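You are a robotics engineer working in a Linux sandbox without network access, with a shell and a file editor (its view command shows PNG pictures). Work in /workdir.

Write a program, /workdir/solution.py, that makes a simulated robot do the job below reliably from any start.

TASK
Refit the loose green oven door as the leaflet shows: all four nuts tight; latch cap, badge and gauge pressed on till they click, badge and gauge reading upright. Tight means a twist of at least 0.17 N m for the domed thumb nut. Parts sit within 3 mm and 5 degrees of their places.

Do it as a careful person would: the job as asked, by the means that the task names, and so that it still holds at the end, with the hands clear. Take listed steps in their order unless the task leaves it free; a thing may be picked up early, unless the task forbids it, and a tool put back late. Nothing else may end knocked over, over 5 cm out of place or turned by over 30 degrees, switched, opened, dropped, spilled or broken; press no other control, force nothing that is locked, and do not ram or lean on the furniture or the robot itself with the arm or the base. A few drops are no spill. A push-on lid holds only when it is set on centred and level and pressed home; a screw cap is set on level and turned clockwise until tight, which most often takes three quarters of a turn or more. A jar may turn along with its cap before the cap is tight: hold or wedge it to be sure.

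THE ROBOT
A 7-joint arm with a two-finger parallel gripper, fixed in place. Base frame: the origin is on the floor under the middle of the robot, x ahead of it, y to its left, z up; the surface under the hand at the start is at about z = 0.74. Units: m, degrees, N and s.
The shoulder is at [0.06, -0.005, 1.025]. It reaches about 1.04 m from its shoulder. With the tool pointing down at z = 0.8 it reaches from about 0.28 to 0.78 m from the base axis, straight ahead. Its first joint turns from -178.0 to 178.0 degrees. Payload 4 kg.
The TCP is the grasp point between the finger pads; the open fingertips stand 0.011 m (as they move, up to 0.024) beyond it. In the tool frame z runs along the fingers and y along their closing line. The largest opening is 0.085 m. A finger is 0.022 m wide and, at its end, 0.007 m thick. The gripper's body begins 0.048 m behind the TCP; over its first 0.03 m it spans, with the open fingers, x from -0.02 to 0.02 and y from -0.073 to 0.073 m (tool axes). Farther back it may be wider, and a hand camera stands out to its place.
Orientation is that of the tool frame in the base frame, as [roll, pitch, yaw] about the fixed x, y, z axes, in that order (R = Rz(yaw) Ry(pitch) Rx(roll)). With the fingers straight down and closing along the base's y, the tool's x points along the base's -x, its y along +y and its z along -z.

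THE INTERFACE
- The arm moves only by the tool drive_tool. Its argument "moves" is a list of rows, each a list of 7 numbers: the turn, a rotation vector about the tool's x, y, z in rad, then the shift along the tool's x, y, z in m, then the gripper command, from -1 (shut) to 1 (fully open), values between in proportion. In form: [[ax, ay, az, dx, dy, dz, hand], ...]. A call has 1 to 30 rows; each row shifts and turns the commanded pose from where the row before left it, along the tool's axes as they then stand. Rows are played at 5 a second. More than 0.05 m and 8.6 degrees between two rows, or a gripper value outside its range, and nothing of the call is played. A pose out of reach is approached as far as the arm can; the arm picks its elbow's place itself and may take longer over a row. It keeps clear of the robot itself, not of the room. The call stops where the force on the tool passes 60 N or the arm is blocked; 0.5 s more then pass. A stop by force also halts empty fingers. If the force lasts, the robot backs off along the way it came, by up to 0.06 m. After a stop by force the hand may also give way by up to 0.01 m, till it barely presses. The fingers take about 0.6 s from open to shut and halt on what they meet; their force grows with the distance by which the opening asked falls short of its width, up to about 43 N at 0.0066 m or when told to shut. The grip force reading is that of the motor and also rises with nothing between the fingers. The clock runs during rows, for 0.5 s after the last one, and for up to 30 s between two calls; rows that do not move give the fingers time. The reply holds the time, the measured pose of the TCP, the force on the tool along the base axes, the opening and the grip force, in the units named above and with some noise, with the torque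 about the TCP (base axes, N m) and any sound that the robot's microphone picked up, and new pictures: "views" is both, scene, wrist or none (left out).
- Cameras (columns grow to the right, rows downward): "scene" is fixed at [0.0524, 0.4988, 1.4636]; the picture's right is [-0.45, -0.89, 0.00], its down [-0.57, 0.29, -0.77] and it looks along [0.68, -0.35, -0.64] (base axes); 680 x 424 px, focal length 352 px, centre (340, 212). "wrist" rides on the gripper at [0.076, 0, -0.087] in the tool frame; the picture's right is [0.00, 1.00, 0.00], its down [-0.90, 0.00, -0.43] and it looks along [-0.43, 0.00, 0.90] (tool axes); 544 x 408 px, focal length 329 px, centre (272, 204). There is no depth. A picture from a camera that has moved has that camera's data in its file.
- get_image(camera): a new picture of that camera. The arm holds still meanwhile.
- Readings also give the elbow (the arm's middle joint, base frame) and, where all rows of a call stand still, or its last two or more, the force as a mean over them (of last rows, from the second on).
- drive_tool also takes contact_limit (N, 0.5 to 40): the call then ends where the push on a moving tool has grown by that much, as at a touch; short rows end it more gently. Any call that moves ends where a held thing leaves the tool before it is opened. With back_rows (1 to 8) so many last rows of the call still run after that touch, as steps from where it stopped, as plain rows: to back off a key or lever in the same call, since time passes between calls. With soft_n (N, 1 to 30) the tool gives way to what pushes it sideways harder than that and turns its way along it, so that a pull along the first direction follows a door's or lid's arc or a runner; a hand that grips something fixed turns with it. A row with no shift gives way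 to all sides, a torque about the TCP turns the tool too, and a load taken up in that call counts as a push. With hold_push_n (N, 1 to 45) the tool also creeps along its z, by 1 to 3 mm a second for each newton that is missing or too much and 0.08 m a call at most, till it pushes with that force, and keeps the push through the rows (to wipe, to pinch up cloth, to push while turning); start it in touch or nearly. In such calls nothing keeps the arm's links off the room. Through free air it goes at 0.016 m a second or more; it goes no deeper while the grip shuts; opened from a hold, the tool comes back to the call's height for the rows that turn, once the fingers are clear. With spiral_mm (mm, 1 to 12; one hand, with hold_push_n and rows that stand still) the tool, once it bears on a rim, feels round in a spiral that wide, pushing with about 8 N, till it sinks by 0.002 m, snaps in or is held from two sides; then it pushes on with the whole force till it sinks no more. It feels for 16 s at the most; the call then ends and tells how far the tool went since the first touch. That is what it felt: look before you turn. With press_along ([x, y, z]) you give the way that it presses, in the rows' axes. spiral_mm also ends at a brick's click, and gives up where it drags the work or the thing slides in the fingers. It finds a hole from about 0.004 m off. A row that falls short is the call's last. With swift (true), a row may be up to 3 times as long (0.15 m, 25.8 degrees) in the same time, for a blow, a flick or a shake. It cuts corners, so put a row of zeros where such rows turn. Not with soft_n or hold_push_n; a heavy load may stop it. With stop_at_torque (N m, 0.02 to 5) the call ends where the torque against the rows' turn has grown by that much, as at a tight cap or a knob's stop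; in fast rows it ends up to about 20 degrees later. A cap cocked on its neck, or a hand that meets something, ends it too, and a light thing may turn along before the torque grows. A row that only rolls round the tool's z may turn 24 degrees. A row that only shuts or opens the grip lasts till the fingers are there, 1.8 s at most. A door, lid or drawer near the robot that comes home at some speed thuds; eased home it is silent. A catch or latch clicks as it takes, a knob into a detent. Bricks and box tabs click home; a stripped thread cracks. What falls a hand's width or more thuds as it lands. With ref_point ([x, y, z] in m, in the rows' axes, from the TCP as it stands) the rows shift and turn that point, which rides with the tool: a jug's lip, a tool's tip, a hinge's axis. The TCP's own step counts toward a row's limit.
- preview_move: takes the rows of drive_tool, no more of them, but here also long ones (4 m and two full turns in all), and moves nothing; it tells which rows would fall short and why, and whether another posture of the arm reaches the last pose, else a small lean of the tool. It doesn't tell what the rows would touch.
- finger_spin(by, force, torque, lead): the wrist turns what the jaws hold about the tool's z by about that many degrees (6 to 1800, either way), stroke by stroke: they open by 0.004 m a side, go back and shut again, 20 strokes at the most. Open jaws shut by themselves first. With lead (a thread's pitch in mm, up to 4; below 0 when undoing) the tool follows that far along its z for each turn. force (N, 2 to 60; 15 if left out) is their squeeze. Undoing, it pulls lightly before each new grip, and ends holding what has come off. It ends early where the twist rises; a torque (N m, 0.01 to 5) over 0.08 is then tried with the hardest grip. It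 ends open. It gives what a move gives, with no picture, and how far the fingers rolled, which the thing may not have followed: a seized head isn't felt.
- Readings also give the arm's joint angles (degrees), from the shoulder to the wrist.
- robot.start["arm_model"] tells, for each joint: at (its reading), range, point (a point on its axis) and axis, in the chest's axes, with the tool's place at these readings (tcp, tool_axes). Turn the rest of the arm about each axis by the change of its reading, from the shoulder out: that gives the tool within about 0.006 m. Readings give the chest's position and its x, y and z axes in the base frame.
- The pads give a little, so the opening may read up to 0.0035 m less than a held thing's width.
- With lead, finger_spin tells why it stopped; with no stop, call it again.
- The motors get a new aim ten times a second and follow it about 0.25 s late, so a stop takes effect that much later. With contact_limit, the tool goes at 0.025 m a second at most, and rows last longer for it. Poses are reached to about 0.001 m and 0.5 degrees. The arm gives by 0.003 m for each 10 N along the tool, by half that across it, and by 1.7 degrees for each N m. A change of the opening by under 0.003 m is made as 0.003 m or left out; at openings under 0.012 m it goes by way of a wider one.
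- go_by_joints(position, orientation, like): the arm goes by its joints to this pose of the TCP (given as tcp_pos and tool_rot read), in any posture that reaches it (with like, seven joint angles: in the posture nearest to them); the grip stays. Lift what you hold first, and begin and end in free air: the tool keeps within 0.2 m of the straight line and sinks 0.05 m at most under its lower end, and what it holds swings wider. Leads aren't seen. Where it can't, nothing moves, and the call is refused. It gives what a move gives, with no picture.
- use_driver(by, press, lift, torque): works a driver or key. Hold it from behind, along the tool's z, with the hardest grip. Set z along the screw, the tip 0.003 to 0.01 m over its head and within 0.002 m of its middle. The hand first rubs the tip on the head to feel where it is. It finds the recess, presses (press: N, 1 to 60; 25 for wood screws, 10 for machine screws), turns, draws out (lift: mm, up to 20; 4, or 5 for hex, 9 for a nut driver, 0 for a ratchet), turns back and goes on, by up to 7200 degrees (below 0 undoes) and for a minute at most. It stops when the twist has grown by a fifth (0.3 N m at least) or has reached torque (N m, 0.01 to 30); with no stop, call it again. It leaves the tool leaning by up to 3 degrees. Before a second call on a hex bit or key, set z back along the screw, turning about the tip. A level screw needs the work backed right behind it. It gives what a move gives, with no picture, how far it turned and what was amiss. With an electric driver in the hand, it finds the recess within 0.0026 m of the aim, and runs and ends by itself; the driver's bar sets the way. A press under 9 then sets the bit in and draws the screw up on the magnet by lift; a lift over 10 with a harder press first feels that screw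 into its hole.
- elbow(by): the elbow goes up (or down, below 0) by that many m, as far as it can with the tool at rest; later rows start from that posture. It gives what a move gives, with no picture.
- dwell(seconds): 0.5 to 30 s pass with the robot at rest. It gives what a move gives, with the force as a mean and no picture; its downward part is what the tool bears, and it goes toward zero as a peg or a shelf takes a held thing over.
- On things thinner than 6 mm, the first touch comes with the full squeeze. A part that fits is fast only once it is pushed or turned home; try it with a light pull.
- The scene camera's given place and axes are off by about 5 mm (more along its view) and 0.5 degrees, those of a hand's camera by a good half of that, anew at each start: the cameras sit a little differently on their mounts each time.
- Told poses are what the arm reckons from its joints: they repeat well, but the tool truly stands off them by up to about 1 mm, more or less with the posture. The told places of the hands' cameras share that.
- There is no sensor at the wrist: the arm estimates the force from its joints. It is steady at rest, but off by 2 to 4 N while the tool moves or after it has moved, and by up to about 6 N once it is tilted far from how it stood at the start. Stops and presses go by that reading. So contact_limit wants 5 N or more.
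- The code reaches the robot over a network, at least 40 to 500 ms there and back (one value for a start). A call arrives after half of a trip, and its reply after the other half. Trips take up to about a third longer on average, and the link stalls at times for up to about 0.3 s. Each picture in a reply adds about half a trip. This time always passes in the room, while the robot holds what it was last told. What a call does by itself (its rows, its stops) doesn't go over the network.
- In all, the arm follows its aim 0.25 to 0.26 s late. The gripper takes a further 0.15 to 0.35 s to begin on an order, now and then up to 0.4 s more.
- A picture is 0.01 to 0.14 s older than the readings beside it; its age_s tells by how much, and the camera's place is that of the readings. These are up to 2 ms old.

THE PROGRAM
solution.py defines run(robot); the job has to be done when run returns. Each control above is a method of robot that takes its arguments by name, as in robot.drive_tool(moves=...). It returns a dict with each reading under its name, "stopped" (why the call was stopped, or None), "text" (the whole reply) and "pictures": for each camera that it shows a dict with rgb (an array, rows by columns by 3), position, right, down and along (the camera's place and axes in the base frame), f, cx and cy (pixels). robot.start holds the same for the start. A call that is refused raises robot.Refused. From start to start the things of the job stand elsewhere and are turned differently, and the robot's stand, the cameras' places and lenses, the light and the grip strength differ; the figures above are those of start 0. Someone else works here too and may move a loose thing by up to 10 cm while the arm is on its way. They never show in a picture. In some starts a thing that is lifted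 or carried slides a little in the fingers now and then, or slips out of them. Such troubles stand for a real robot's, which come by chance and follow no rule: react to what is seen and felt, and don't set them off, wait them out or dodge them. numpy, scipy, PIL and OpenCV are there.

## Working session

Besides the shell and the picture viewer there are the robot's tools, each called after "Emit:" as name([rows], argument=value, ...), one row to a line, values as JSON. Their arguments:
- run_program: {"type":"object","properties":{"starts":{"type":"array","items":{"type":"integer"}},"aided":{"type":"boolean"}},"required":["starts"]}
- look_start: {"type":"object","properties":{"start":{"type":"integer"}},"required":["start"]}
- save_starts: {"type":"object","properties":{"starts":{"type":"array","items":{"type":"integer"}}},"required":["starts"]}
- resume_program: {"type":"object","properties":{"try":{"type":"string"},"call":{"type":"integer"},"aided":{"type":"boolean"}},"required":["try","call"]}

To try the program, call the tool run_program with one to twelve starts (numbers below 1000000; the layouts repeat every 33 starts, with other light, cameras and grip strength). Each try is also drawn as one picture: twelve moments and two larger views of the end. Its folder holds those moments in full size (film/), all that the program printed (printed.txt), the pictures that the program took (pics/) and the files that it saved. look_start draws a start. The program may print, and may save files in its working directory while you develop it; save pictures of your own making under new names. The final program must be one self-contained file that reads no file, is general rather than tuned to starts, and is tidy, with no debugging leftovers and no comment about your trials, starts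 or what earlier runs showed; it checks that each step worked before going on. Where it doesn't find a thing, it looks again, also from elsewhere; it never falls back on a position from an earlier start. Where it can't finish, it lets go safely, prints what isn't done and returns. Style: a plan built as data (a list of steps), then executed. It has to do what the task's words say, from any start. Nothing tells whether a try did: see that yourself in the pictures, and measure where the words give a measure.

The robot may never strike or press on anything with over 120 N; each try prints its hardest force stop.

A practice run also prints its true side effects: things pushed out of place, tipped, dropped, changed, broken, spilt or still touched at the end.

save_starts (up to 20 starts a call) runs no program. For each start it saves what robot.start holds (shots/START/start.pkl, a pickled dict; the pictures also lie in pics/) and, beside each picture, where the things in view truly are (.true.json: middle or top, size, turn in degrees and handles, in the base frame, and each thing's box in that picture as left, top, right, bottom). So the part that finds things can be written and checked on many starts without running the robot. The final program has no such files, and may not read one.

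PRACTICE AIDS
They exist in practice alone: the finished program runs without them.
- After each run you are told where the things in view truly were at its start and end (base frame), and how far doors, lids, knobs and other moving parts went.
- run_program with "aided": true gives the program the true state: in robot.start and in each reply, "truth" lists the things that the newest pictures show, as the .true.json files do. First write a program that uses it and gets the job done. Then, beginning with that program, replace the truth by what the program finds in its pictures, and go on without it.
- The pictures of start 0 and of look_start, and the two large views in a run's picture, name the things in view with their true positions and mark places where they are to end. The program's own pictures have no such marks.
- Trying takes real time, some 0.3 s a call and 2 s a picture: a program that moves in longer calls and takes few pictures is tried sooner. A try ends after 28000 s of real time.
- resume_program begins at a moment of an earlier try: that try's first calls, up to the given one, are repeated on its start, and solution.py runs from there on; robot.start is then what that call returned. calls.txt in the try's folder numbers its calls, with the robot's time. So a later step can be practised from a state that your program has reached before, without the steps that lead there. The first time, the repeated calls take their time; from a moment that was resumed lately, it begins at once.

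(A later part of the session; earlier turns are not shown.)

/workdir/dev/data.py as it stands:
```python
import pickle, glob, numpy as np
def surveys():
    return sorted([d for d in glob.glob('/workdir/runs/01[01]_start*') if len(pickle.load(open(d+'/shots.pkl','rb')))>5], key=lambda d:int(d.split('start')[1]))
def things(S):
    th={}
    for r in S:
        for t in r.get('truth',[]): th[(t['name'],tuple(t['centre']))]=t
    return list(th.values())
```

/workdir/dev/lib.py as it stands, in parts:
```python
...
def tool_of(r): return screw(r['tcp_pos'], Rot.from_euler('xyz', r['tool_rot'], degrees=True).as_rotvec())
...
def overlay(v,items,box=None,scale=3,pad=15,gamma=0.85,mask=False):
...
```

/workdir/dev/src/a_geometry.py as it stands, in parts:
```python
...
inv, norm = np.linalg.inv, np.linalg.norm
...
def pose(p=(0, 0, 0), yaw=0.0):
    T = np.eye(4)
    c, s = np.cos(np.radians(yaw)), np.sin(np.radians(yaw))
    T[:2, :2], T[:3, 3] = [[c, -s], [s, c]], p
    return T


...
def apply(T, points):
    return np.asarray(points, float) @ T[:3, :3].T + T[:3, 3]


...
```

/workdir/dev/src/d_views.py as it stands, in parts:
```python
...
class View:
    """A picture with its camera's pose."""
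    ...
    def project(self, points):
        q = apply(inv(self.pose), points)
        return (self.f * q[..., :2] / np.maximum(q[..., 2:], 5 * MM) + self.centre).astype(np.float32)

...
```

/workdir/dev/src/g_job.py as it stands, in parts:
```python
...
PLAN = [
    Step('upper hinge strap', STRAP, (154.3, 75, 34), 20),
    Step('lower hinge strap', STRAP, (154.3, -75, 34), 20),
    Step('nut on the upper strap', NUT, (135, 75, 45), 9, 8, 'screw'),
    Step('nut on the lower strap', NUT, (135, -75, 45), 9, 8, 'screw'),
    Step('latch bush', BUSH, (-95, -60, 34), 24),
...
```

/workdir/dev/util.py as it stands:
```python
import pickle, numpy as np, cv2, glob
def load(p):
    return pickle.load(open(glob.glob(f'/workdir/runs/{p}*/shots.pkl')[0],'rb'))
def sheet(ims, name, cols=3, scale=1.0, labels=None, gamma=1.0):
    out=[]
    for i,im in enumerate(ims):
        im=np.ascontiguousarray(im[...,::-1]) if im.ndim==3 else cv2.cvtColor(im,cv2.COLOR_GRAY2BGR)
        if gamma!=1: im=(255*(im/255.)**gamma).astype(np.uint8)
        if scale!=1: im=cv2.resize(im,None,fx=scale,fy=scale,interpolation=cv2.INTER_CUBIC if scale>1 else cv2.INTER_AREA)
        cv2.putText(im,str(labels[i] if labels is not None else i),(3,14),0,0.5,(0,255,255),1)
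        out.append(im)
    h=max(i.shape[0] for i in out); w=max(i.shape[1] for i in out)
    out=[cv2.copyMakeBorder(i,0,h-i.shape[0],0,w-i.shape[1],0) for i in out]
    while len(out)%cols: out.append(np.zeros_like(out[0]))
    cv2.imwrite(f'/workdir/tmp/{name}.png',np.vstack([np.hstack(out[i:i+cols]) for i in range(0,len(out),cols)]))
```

View /workdir/runs/012_start4/film.png

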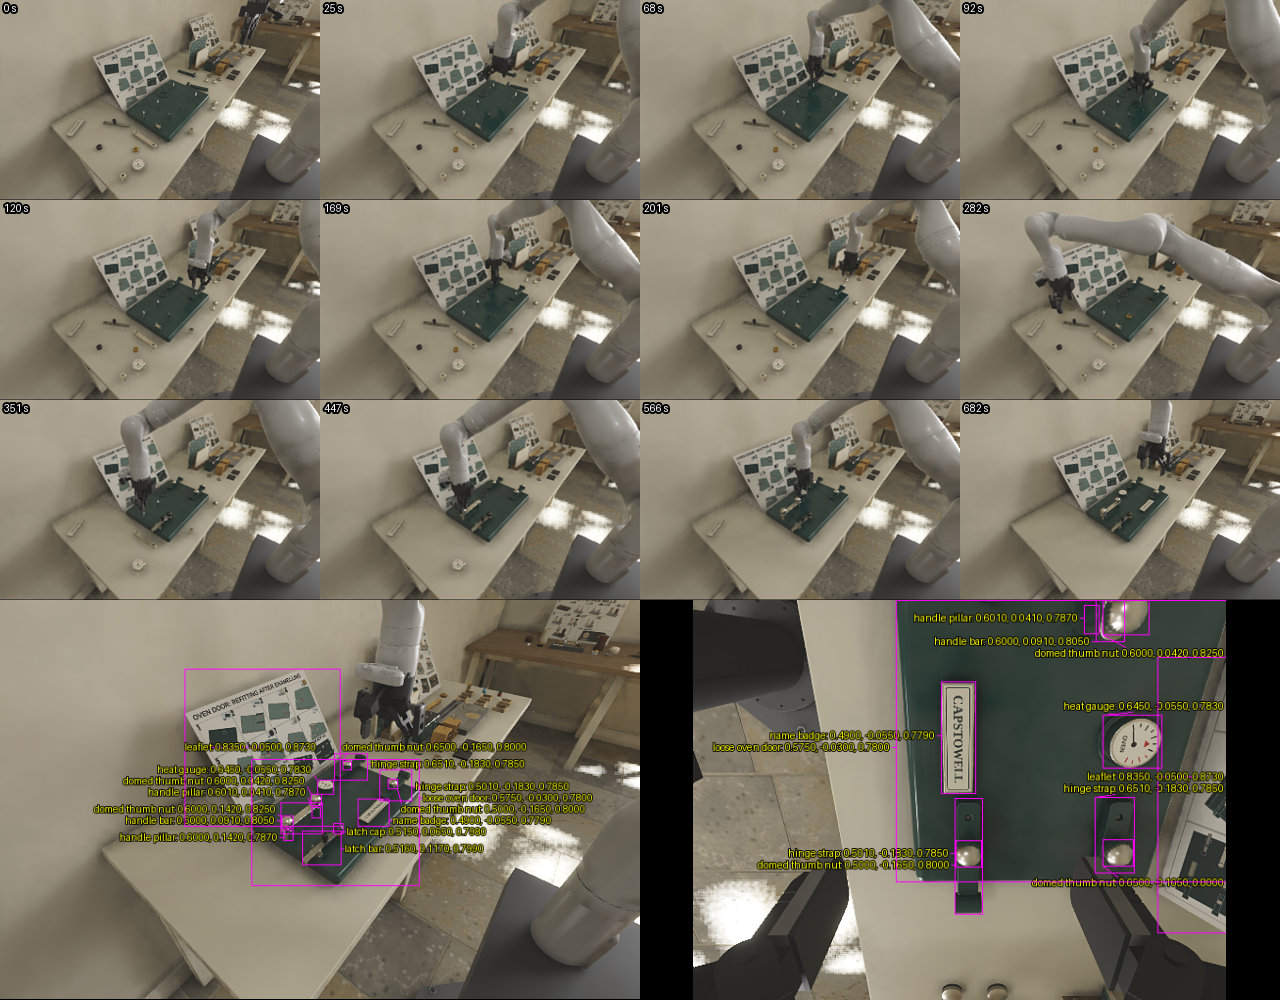

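```bash
cd /workdir/runs/012_start4; grep -E "^==|set_on|screw_down|press_home|check_grip|sight_door|inspect 0|print|!!" log.txt | sed -n '14,200p' | sed -E 's/J \[[^]]*\]//; s/stopped in row ([0-9]+): the force on the tool changed.*/touch\1/; s/\[.set_on.\]//; s/ \[-?0.0, -?0.0, (-?[0-9.]+)\]$/ \1/' | grep -vE "^  #[0-9]+ [0-9]+s  (2 |[0-9]+\{'views)" | cut -c1-250
```

```text
     fit inspect 0.54 [-1.4, 0.2, -0.0] 0.2
== 2 nut on the upper strap real 317
     fit check_grip 0.26 [-0.7, 0.0, 0.0] -0.0
     fit sight_door 0.45 [-0.1, -0.4, -0.0] -0.0
  #52 141s  6{'contact_limit': 6} uvz [135.2, 74.5, 77.2] F [0, 0, -4] w 23.6  touch5
  #53 148s  3{'hold_push_n': 10, 'spiral_mm': 4} uvz [134.8, 73.9, 77.2] F [0, 0, -2] w 23.6  stopped in row 3: it sank and bears again, or is held from two sides; the commanded pose is now the measured one {'the tool went since the first touch': [-0
  #54 169s ['screw_down'] finger_spin{'by': 1800, 'force': 15, 'torque': 0.25, 'lead': 1.0} uvz [134.9, 74.1, 77.1] F [0, 1, -2] w 36.0  twist (quick) {'fingers rolled': 2150, 'strokes': 3}
     fit inspect 0.31 [-1.8, 3.5, 0.0] -0.0
== 3 nut on the lower strap real 498
     fit check_grip 0.23 [-1.5, 0.0, 0.0] -0.0
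     fit sight_door 0.45 [-0.2, 0.1, -0.0] -0.0
  #70 212s  6{'contact_limit': 6} uvz [135.2, -74.0, 79.7] F [-1, 0, -3] w 24.0  touch4
  #71 229s  3{'hold_push_n': 10, 'spiral_mm': 4} uvz [135.5, -74.3, 76.8] F [3, 13, 5] w 23.6   {'the tool went since the first touch': [-0.0002, -0.0001, -0.0006]}
  #72 250s ['screw_down'] finger_spin{'by': 1800, 'force': 15, 'torque': 0.25, 'lead': 1.0} uvz [135.0, -74.9, 75.7] F [-2, 1, -2] w 36.0  twist (quick) {'fingers rolled': 2150, 'strokes': 3}
     fit inspect 0.28 [-2.1, 2.7, 0.0] 0.1
== 4 latch bush real 763
     fit check_grip 0.60 [-0.4, 0.1, 0.0] 0.0
     fit sight_door 0.52 [-0.0, 0.3, -0.0] -0.0
  #83 274s  11{'contact_limit': 6} uvz [-95.1, -58.1, 60.2] F [0, 0, 2] w 22.0   
     fit inspect 0.41 [-0.2, 1.0, 0.0] 0.1
== 5 latch bar real 821
     fit check_grip 0.46 [-0.6, 0.5, 0.0] 0.0
     fit sight_door 0.44 [0.5, 0.2, -0.0] -0.0
  #94 299s  8{'contact_limit': 6} uvz [-118.1, -59.7, 67.5] F [-1, 1, -1] w 14.0  touch8
     fit inspect 0.50 [0.9, 1.2, -0.0] -0.1
== 6 latch cap real 896
     fit check_grip 0.28 [-0.2, -0.0, -0.0] -0.0
     fit sight_door 0.46 [0.2, 0.3, -0.0] -0.0
  #105 324s  6{'contact_limit': 6} uvz [-95.1, -60.2, 77.4] F [0, 2, -1] w 21.6  touch6
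  #106 326s ['press_home'] 5{'hold_push_n': 14} uvz [-94.9, -59.4, 77.2] F [-5, 1, 14] w 21.6   
  #107 327s ['press_home'] 5{'hold_push_n': 22} uvz [-94.9, -59.4, 77.1] F [-7, 0, 22] w 21.6   
  #108 329s ['press_home'] 5{'hold_push_n': 30} uvz [-95.1, -59.7, 76.0] F [-10, 1, 31] w 21.6   {'heard': 'snap'}
     fit inspect 0.25 [-0.0, 1.2, -0.0] -0.1
== 7 outer pillar real 1010
     fit check_grip 0.56 [-0.0, 0.1, 0.0] 0.0
     fit sight_door 0.51 [0.3, 0.6, 0.0] -0.0
  #121 356s  18{'contact_limit': 6} uvz [-172.0, 24.4, 66.7] F [0, 0, -1] w 20.0   
     fit inspect 0.39 [-0.2, 0.4, 0.0] 0.0
== 8 inner pillar real 1070
     fit check_grip 0.55 [-0.3, 0.1, 0.0] -0.0
     fit sight_door 0.55 [0.6, 0.4, 0.0] -0.0
  #132 381s  18{'contact_limit': 6} uvz [-71.1, 25.7, 66.5] F [-1, 0, -1] w 19.2   
     fit inspect 0.42 [0.8, 1.2, 0.0] 0.1
== 9 handle bar real 1149
     fit check_grip 0.55 [0.3, 0.1, 0.0] -0.1
     fit sight_door 0.50 [1.0, -0.1, -0.0] 0.0
  #143 405s  10{'contact_limit': 6} uvz [-135.1, 25.4, 85.8] F [-1, 1, -1] w 20.0   
     fit inspect 0.67 [0.1, 0.6, 0.0] -0.2
== 10 outer nut on the handle real 1215
     fit check_grip 0.22 [0.1, 0.0, -0.0] -0.0
     fit sight_door 0.52 [0.3, 0.6, -0.0] -0.0
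  #154 430s  6{'contact_limit': 6} uvz [-171.9, 26.1, 102.1] F [0, 1, -1] w 24.0  touch6
  #155 447s  3{'hold_push_n': 10, 'spiral_mm': 4} uvz [-171.9, 26.6, 101.6] F [-14, 4, 6] w 23.6   {'the tool went since the first touch': [0.0005, 0.0001, -0.0006]}
  #156 468s ['screw_down'] finger_spin{'by': 1800, 'force': 15, 'torque': 0.25, 'lead': 1.0} uvz [-172.2, 26.1, 100.8] F [1, -2, -2] w 36.0  twist (quick) {'fingers rolled': 2150, 'strokes': 3}
     fit inspect 0.26 [-2.8, 2.2, 0.0] -0.1
== 11 inner nut on the handle real 1614
     fit check_grip 0.26 [0.1, 0.0, -0.0] 0.0
     fit sight_door 0.54 [0.3, 0.4, 0.0] -0.0
  #167 492s  6{'contact_limit': 6} uvz [-71.8, 25.7, 102.6] F [1, 1, -2] w 24.8  touch6
  #168 509s  3{'hold_push_n': 10, 'spiral_mm': 4} uvz [-71.8, 25.8, 101.9] F [0, 4, 3] w 24.4   {'the tool went since the first touch': [0.0004, -0.0002, -0.0007]}
  #169 538s ['screw_down'] finger_spin{'by': 1800, 'force': 15, 'torque': 0.25, 'lead': 1.0} uvz [-71.6, 25.1, 101.9] F [1, 1, -3] w 36.8  twist (quick) {'fingers rolled': 2150, 'strokes': 4}
     fit inspect 0.28 [-2.1, 2.4, 0.0] 0.2
== 12 heat gauge real 2108
     print 0.88 turn -28.5
     print 0.82 turn 0.0
     fit check_grip 0.58 [-0.9, 0.0, 0.0] -0.0
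     print 0.83 turn -0.5
     fit sight_door 0.55 [0.2, 0.1, -0.0] -0.0
  #180 566s  5{'contact_limit': 6} uvz [25.0, 70.9, 64.1] F [-2, 1, 0] w 44.0   
  #181 568s ['press_home'] 5{'hold_push_n': 14} uvz [25.0, 71.0, 64.0] F [-7, 1, 14] w 44.0   
  #182 570s ['press_home'] 5{'hold_push_n': 22} uvz [25.0, 71.0, 63.9] F [-10, 1, 22] w 44.0   
  #183 572s ['press_home'] 5{'hold_push_n': 30} uvz [25.0, 71.0, 63.8] F [-15, 2, 30] w 44.0   
  #188 578s ['press_home'] 5 uvz [24.9, 70.1, 91.6] F [-1, 0, -3] w 57.2   
  #189 580s ['press_home'] 1 uvz [24.7, 70.1, 91.0] F [-1, 1, -3] w 0.0   
  #190 582s ['press_home'] 6{'contact_limit': 6} uvz [25.3, 69.9, 77.1] F [-1, 1, -1] w 0.0  touch6
  #191 584s ['press_home'] 6{'hold_push_n': 30} uvz [25.3, 70.1, 76.7] F [-12, 2, 30] w 0.0   
  #192 586s ['press_home'] 6{'hold_push_n': 38} uvz [25.1, 69.6, 75.6] F [-15, 1, 38] w 0.0   {'heard': 'snap'}
     fit inspect 0.55 [0.3, 0.6, -0.0] 0.1
== 13 name badge real 2346
     print 0.79 turn 0.0
     print 0.77 turn -0.0
     print 0.79 turn 180.0
     print 0.78 turn -0.0
     print 0.79 turn -0.0
     print 0.77 turn -0.0
     fit check_grip 0.70 [-0.9, -0.0, -0.0] 0.0
     fit sight_door 0.46 [-0.0, -0.0, 0.0] 0.0
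  #225 668s  5{'contact_limit': 6} uvz [26.9, -85.2, 61.2] F [0, 0, -3] w 28.0  touch5
  #226 670s ['press_home'] 5{'hold_push_n': 14} uvz [26.7, -84.9, 60.7] F [-5, 1, 12] w 28.0   
  #227 672s ['press_home'] 5{'hold_push_n': 22} uvz [26.8, -84.7, 60.3] F [-7, 1, 21] w 28.0   
  #228 674s ['press_home'] 5{'hold_push_n': 30} uvz [26.3, -85.0, 59.3] F [-10, 2, 29] w 28.0   {'heard': 'snap'}
     fit inspect 0.76 [0.7, 0.1, -0.0] 0.1
!! The door is refitted.
```

```bash
cd /workdir/runs/012_start4; sed -n '/== 13/,$p' log.txt | sed -E 's/stopped in row ([0-9]+): the force on the tool changed.*/touch\1/' | cut -c1-200 | head -52
```

```text
== 13 name badge real 2346
  #198 598s ['grasp'] 18{'views': 'wrist'} uvz [-397.6, 243.0, 127.1] F [2, 1, -3] w 85.2 J [45, 74, 30, 28, 12, 58, -68]  
     fit recognise 0.75 [0.6, 0.8, -0.0] [-0.0, -0.0, -0.1]
     print 0.79 turn 0.0
  #199 600s ['grasp'] 5{'views': 'wrist'} uvz [-397.9, 241.8, 67.1] F [2, 1, -3] w 85.2 J [46, 78, 31, 30, 13, 54, -72]  
     fit recognise 0.78 [-0.1, -0.2, -0.0] [0.0, -0.0, 0.0]
     print 0.77 turn -0.0
  #200 602s ['grasp'] 4 uvz [-397.9, 241.8, 67.2] F [2, 1, -3] w 73.2 J [46, 78, 31, 30, 13, 54, -72]  
  #201 604s ['grasp'] 8{'contact_limit': 10} uvz [-398.1, 241.7, 26.0] F [2, 2, -2] w 73.2 J [46, 82, 31, 29, 13, 52, -74]  
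  #202 606s ['grasp'] 1{'views': 'wrist'} uvz [-399.3, 242.8, 34.1] F [2, 2, 1] w 0.0 J [46, 82, 32, 29, 13, 52, -75]  
  #203 608s ['let_go'] 1 uvz [-399.2, 242.7, 34.5] F [3, 2, -5] w 12.8 J [46, 82, 32, 29, 13, 52, -75]  
  #204 610s ['let_go'] 3 uvz [-397.9, 242.2, 66.5] F [3, 1, -6] w 12.8 J [45, 78, 31, 30, 13, 54, -72]  
  #205 611s ['let_go'] 1 uvz [-398.9, 242.7, 73.9] F [3, 0, -5] w 12.8 J [46, 78, 31, 30, 13, 54, -72]  
  #206 614s ['search_near'] 14{'views': 'wrist'} uvz [-367.4, 167.6, 228.9] F [1, 1, -4] w 84.8 J [35, 59, 18, 29, -4, 77, -61]  
  #207 618s ['search_near'] 13{'views': 'wrist'} uvz [-388.5, 180.5, 231.7] F [-1, 0, -4] w 84.8 J [28, 60, 4, 26, -4, 75, 1]  
  #208 621s ['search_near'] 13{'views': 'wrist'} uvz [-391.4, 155.5, 229.5] F [1, 0, -4] w 84.8 J [21, 59, -10, 28, -3, 76, 64]  
  #209 628s ['grasp'] 24{'views': 'wrist'} uvz [-411.3, 243.7, 126.2] F [5, 1, -2] w 84.8 J [47, 77, 44, 24, -4, 60, -64]  
     fit recognise 0.74 [-0.7, -0.2, -0.0] [-0.0, 0.0, -0.1]
     print 0.79 turn 180.0
  #210 630s ['grasp'] 5{'views': 'wrist'} uvz [-413.1, 244.4, 66.7] F [4, 2, -4] w 84.8 J [47, 82, 45, 24, -4, 56, -67]  
     fit recognise 0.77 [0.1, -0.3, -0.0] [0.0, -0.0, -0.0]
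     print 0.78 turn -0.0
  #211 632s ['grasp'] 4 uvz [-412.8, 244.5, 66.6] F [4, 2, -4] w 55.6 J [47, 82, 45, 24, -4, 56, -67]  
  #212 635s ['grasp'] 8{'contact_limit': 10} uvz [-413.5, 244.0, 27.2] F [2, 0, 0] w 55.6 J [47, 85, 45, 24, -3, 54, -69]  
  #213 636s ['grasp'] 1{'views': 'wrist'} uvz [-414.1, 244.9, 29.5] F [3, 3, 1] w 28.8 J [47, 85, 45, 23, -3, 54, -69]  
  #214 642s ['put_down'] 20 uvz [14.6, -28.6, 75.3] F [1, 0, -4] w 28.8 J [57, 56, 56, 124, -4, 1, -70]  
  #215 644s ['put_down'] 5{'contact_limit': 6} uvz [14.6, -29.6, 63.7] F [2, 0, -1] w 28.8 J [56, 57, 54, 124, -4, -1, -71] touch5
  #216 646s ['let_go'] 1 uvz [16.0, -29.6, 64.0] F [3, 2, -1] w 42.4 J [56, 57, 54, 124, -4, -1, -70]  
  #217 648s ['let_go'] 3 uvz [15.6, -29.8, 103.6] F [1, 2, -4] w 42.4 J [58, 52, 58, 124, -2, 4, -68]  
  #218 651s ['grasp'] 11{'views': 'wrist'} uvz [29.4, -18.8, 159.7] F [0, -1, -3] w 85.2 J [8, 35, 24, 89, -16, 60, -30]  
     fit recognise 0.69 [-0.4, -0.2, -0.0] [-0.0, 0.0, -6.0]
     print 0.79 turn -0.0
  #219 653s ['grasp'] 5{'views': 'wrist'} uvz [30.1, -18.1, 99.0] F [0, -1, -4] w 85.2 J [8, 40, 24, 93, -19, 52, -33]  
     fit recognise 0.71 [1.1, -0.2, -0.0] [0.0, 0.0, -0.1]
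     print 0.77 turn -0.0
  #220 655s ['grasp'] 4 uvz [28.2, -18.2, 99.4] F [-1, -2, -5] w 46.4 J [8, 40, 24, 93, -19, 52, -33]  
  #221 658s ['grasp'] 8{'contact_limit': 10} uvz [28.2, -18.8, 59.4] F [-1, 0, -2] w 46.4 J [7, 44, 22, 95, -21, 46, -32]  
  #222 660s ['grasp'] 1{'views': 'wrist'} uvz [28.1, -18.6, 59.5] F [0, 2, -2] w 28.0 J [7, 44, 22, 95, -21, 46, -32]  
  #223 665s ['set_on'] 25{'views': 'wrist'} uvz [25.7, -85.4, 74.2] F [-1, 0, -4] w 28.0 J [-17, 36, -14, 107, 13, 39, 86]  
     fit check_grip 0.70 [-0.9, -0.0, -0.0] [0.0, 0.0, 0.0]
     fit sight_door 0.46 [-0.0, -0.0, 0.0] [-0.0, 0.0, 0.0]
  #224 667s ['set_on'] 2 uvz [26.8, -85.7, 69.7] F [1, 0, -4] w 28.0 J [-17, 36, -14, 107, 13, 38, 86]  
  #225 668s ['set_on'] 5{'contact_limit': 6} uvz [26.9, -85.2, 61.2] F [0, 0, -3] w 28.0 J [-17, 37, -14, 108, 13, 37, 86] touch5
  #226 670s ['press_home'] 5{'hold_push_n': 14} uvz [26.7, -84.9, 60.7] F [-5, 1, 12] w 28.0 J [-17, 37, -13, 108, 14, 36, 85]  
  #227 672s ['press_home'] 5{'hold_push_n': 22} uvz [26.8, -84.7, 60.3] F [-7, 1, 21] w 28.0 J [-17, 37, -13, 108, 14, 36, 85]  
  #228 674s ['press_home'] 5{'hold_push_n': 30} uvz [26.3, -85.0, 59.3] F [-10, 2, 29] w 28.0 J [-17, 37, -13, 108, 14, 36, 85]  {'heard': 'snap'}
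  #229 674s ['let_go'] 1 uvz [26.3, -85.0, 59.3] F [-6, 1, 14] w 28.0 J [-17, 37, -13, 108, 14, 36, 85]  
  #230 677s ['let_go'] 1 uvz [26.3, -85.0, 59.3] F [-2, 0, -3] w 41.2 J [-17, 37, -13, 108, 14, 36, 85]  
  #231 678s ['let_go'] 3 uvz [26.6, -84.6, 91.7] F [2, 0, -5] w 41.2 J [-18, 34, -15, 106, 12, 41, 86]  
  #232 679s ['let_go'] 1 uvz [25.8, -84.9, 100.1] F [0, 0, -6] w 41.2 J [-18, 33, -15, 106, 12, 43, 86]  
  #233 680s ['inspect'] 2{'views': 'wrist'} uvz [26.2, -84.6, 140.0] F [0, 0, -6] w 84.8 J [-20, 29, -17, 103, 10, 49, 88]  
     fit inspect 0.76 [0.7, 0.1, -0.0] [0.0, 0.0, 0.1]
```

```bash
cd /workdir/dev; cat >> lib.py <<'E'
def load_log(d):
    L=pickle.load(open(glob.glob(f'/workdir/runs/{d}')[0]+'/log.pkl','rb')); return L
def log_view(e,mount=None):
    r=e['reply']; p=dict(r['pictures']['wrist']); p['rgb']=cv2.imdecode(p['rgb'],1)
    return View(p,e['mount'] if mount is None else mount,tool_of(r),r['grip_width'])
E
cat > t_nv.py <<'E'
from lib import *
L=load_log(sys.argv[1]); ims=[];lab=[]
for i,e in enumerate(L):
    if e.get('fits') and PLAN[e['step']].kind is NUT:
        F=[f for f in e['fits'] if f[0]!='sight_door']; f=max(F,key=lambda f:f[3]); v=log_view(e)
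        c=v.project(apply(f[2],[(0,0,.008)]))[0]; s=v.f*0.028/norm(v.pose[:3,3]-f[2][:3,3])
        im=overlay(v,[(NUT.shape,f[2])],(c[0]-s,c[1]-s,c[0]+s,c[1]+s),4,mask=True); ims.append(cv2.resize(im,(370,370))); lab.append('%d %s %.2f'%(i,f[0],f[3]))
sheet(ims[:16],'a',4,1,lab)
E
python t_nv.py 012_start4
```

```text
(no output)
```

View /workdir/tmp/a.png

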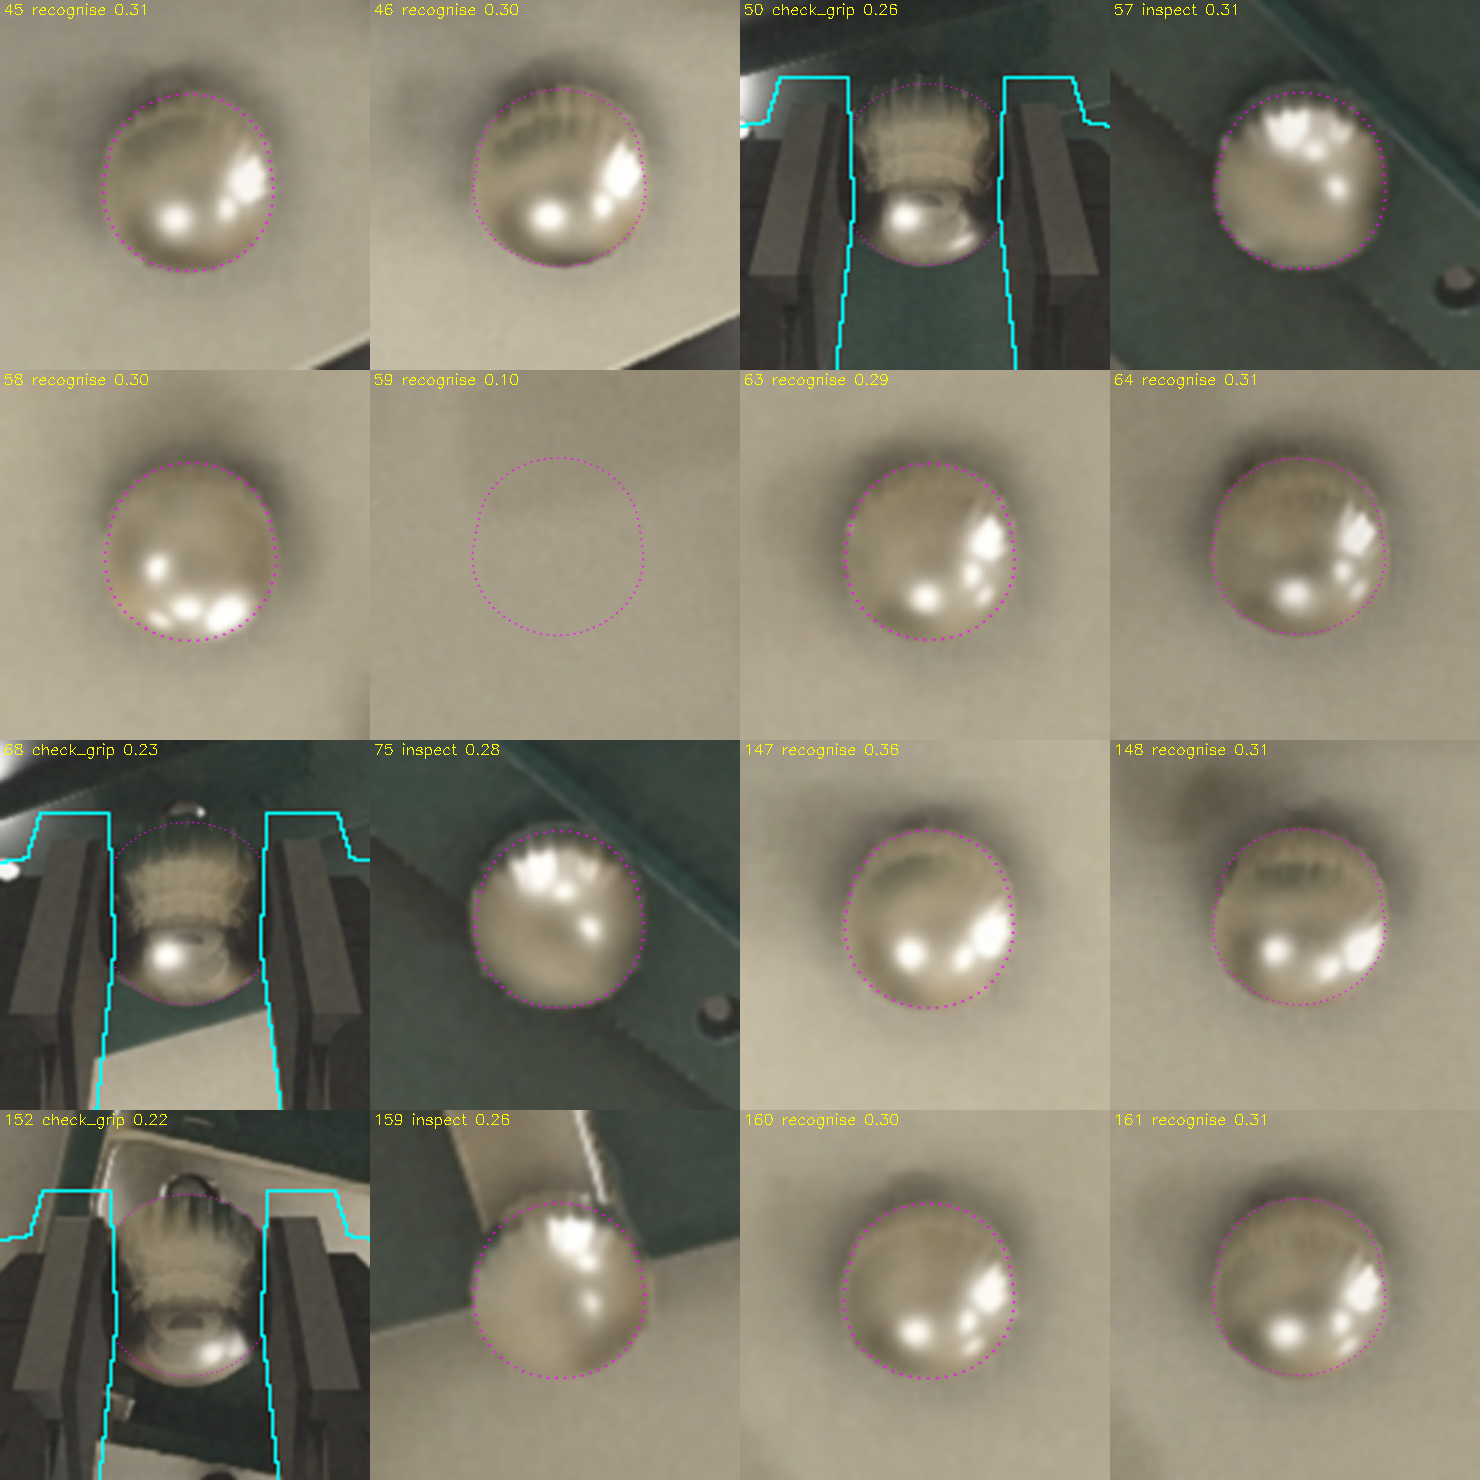

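```bash
cd /workdir/dev; ls; wc -l src/*.py; cat build.sh; cat src/a_geometry.py src/b_arm.py
```

```text
ba.py
base.py
build.sh
cal.pkl
cand.pkl
collect.py
core.py
data.py
door0.py
door8.pkl
door8b.pkl
doors.pkl
e_finding_old.txt
exp1.py
exp2.py
fitdoor.py
fitdoor2.py
fitfinger.py
fitparts.py
lay.py
lib.py
rel.pkl
src
t_asg.py
t_cal.py
t_dbg.py
t_det.py
t_dis.py
t_fing.py
t_leaf.py
t_nut.py
t_nut2.py
t_nv.py
t_plan.py
t_rel.py
t_rel2.py
t_sh.py
t_var.py
t_ver.py
t_ver2.py
util.py
ver.pkl
wrap.py
   64 src/a_geometry.py
  147 src/b_arm.py
  154 src/c_shapes.py
  150 src/d_views.py
  215 src/e_finding.py
  102 src/f_grips.py
  375 src/g_job.py
 1207 total
#!/bin/bash
# usage: build.sh final | build.sh dev "QUICK list"
cd /workdir/dev
cat src/*.py > ../solution.py
if [ "$1" = dev ]; then echo "QUICK = $2" >> ../solution.py; cat wrap.py >> ../solution.py; fi
python -c "import ast;ast.parse(open('/workdir/solution.py').read())" && wc -l ../solution.py
import itertools
import re
from dataclasses import dataclass

import cv2
import numpy as np
from scipy.spatial import ConvexHull, cKDTree
from scipy.spatial.transform import Rotation as Rot

MM = 1e-3
TABLE = 0.74
inv, norm = np.linalg.inv, np.linalg.norm


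class Trouble(Exception):
    """A step did not work."""


# ---------------------------------------------------------------- geometry

def pose(p=(0, 0, 0), yaw=0.0):
    T = np.eye(4)
    c, s = np.cos(np.radians(yaw)), np.sin(np.radians(yaw))
    T[:2, :2], T[:3, 3] = [[c, -s], [s, c]], p
    return T


def screw(shift=(0, 0, 0), turn=(0, 0, 0)):
    T = np.eye(4)
    T[:3, :3], T[:3, 3] = Rot.from_rotvec(turn).as_matrix(), shift
    return T


def apply(T, points):
    return np.asarray(points, float) @ T[:3, :3].T + T[:3, 3]


def raised(T, height):
    return pose((0, 0, height)) @ T


def wrap(angle):
    return (angle + 180.0) % 360.0 - 180.0


def heading(T):
    return np.degrees(np.arctan2(T[1, 0], T[0, 0]))


def turn_of(T):
    return Rot.from_matrix(T[:3, :3]).as_rotvec()


def downward(p, yaw, lean=0.0):
    """Tool pose with the fingers down and the camera towards yaw; lean swings the fingers that way."""
    return pose(p, yaw) @ screw(turn=(0, -np.radians(lean), 0)) @ np.diag([1.0, -1.0, -1.0, 1.0])


def tilt_and_yaw(T):
    axis = np.cross((0, 0, -1.0), T[:3, 2])
    tilt = axis / max(norm(axis), 1e-9) * np.arctan2(norm(axis), -T[2, 2])
    return tilt, heading(screw(turn=-tilt) @ T)


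# ---------------------------------------------------------------- the arm

SHOULDER = np.array([0.06, 0.0, 1.025])
UPPER_ARM, FOREARM, HAND = 0.421, 0.314, 0.310
NEAREST, FARTHEST, WRIST_BEND = 0.26, 0.722, 112.0
OPEN = 85 * MM
CAMERA_AT, CAMERA_AXIS = np.array([0.076, 0, -0.086]), np.array([-0.43, 0, 0.903])


def wrist_of(T):
    """The wrist's centre, from the shoulder."""
    return T[:3, 3] - HAND * T[:3, 2] - SHOULDER


def bearing(T):
    x, y, _ = wrist_of(T)
    return np.degrees(np.arctan2(y, x))


def winding(T):
    """About how far the last joint is turned from its middle."""
    return wrap(tilt_and_yaw(T)[1] - bearing(T))


def stretch(T):
    """+1 where a pose is too far for the arm, -1 where it is too near, else 0."""
    w = wrist_of(T)
    d = norm(w)
    if not NEAREST < d < FARTHEST:
        return 1 if d > NEAREST else -1
    slope = np.arcsin(w[2] / d) - np.arccos((FOREARM ** 2 + d ** 2 - UPPER_ARM ** 2) / (2 * FOREARM * d))
    forearm = np.r_[np.cos(slope) * w[:2] / norm(w[:2]), np.sin(slope)]
    return int(forearm @ T[:3, 2] < np.cos(np.radians(WRIST_BEND)))


def within_reach(T):
    """The pose, shifted towards or away from the robot as far as the arm needs."""
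    T = T.copy()
    outward = wrist_of(T)[:2] / norm(wrist_of(T)[:2])
    for _ in range(150):
        if not stretch(T):
            break
        T[:2, 3] -= stretch(T) * 2 * MM * outward
    return T


def vantage(target, yaw, lean, distance):
    """A tool pose whose camera looks at target, swung about it where the arm needs that."""
    T = pose(target) @ downward((0, 0, 0), yaw, lean) @ pose(-CAMERA_AXIS * distance - CAMERA_AT)
    for _ in range(25):
        if not stretch(T):
            break
        across = np.cross(wrist_of(T), (0, 0, 1.0))
        swing = screw(turn=across / norm(across) * np.radians(2) * stretch(T))
        T = pose(target) @ swing @ pose(-np.asarray(target)) @ T
    return within_reach(T)


class Arm:
    """Turns goals into rows and keeps track of the pose that the robot was told."""

    def __init__(self, robot):
        self.robot, self.opening, self.sounds = robot, OPEN, set()
        self.note(robot.start)

    def note(self, reply, aim=None):
        self.reply = reply
        self.sounds.update(re.findall(r'\w+', str(reply.get('heard', ''))))
        self.at = screw(reply['tcp_pos'], Rot.from_euler('xyz', reply['tool_rot'], degrees=True).as_rotvec())
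        miss = None if aim is None or reply['stopped'] else inv(aim) @ self.at
        if miss is None or norm(miss[:3, 3]) > 2.5 * MM or norm(turn_of(miss)) > np.radians(1.5):
            self.aim, self.landings = self.at, 1
        else:
            self.landings = min(self.landings + 1, 6)
            self.aim = aim @ screw(miss[:3, 3] / self.landings, turn_of(miss) / self.landings)
        return reply

    @property
    def width(self):
        return self.reply['grip_width']

    def play(self, path, **options):
        """Drives through a list of poses; options hold for the last call."""
        while True:
            now, path = path[:30], path[30:]
            steps = [inv(a) @ b for a, b in zip([self.aim] + now, now)]
            rows = [[*map(float, turn_of(s)), *map(float, s[:3, 3]), float(2 * self.opening / OPEN - 1)]
                    for s in steps]
            reply = self.note(self.robot.drive_tool(moves=rows, **({} if path else options)), now[-1])
            if not path or reply['stopped']:
                return reply

    def set_fingers(self, opening, **options):
        self.opening = opening
        return self.note(self.play([self.aim], **options))

    def bear(self, push, rows, **options):
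        """Pushes along the tool with that force, standing still for so many rows."""
        return self.note(self.play([self.aim] * rows, hold_push_n=push, **options))

    def route(self, goals, step):
        path, wound = [self.aim], self.reply['joint angles'][6]
        yaw = bearing(self.aim) + wound + wrap(winding(self.aim) - wound)
        for goal in goals:
            start = path[-1]
            a = np.r_[start[:3, 3], tilt_and_yaw(start)[0], yaw]
            yaw = bearing(goal) + winding(goal)
            b = np.r_[goal[:3, 3], tilt_and_yaw(goal)[0], yaw]
            turn = np.hypot(b[6] - a[6], np.degrees(norm(b[3:6] - a[3:6])))
            n = int(np.ceil(max(norm(b[:3] - a[:3]) / step, turn / 8.2, 1)))
            while True:
                leg = [within_reach(screw(q[:3], q[3:6]) @ downward((0, 0, 0), q[6]))
                       for q in np.linspace(a, b, n + 1)[1:-1]] + [goal]
                steps = [inv(p) @ q for p, q in zip([start] + leg, leg)]
                if all(norm(s[:3, 3]) < 0.049 and norm(turn_of(s)) < np.radians(8.5) for s in steps):
                    break
                if n > 150:
                    raise Trouble('the arm finds no way there')
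                n += 1
            path += leg
        return path[1:]

    def go(self, *goals, step=0.047, rest=0, **options):
        """Moves in free air; makes sure of getting there."""
        for _ in range(3):
            reply = self.play(self.route(goals, step) + [goals[-1]] * rest, **options)
            if reply['stopped']:
                raise Trouble('the arm was stopped on its way: ' + reply['stopped'])
            miss = inv(goals[-1]) @ self.at
            if norm(miss[:3, 3]) < 3 * MM and norm(turn_of(miss)) < np.radians(2):
                return reply
            goals = goals[-1:]
        raise Trouble('the arm falls short of a pose')

    def unwind(self, towards):
        """Takes up the plain elbow-up posture, high over the table and facing that way."""
        for radius, height, aside in ((0.42, 1.04, 0), (0.50, 1.02, 0), (0.42, 1.10, 25), (0.42, 1.10, -25)):
            yaw = float(towards + aside)
            goal = downward(apply(pose((*SHOULDER[:2], height), yaw), (radius, 0, 0)), yaw, 10)
            angles = Rot.from_matrix(goal[:3, :3]).as_euler('xyz', degrees=True)
            try:
                return self.note(self.robot.go_by_joints(position=goal[:3, 3].tolist(), orientation=angles.tolist(),
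                                                         like=[yaw, 15, 0, 90, 0, 65, 0]))
            except self.robot.Refused:
                continue
```

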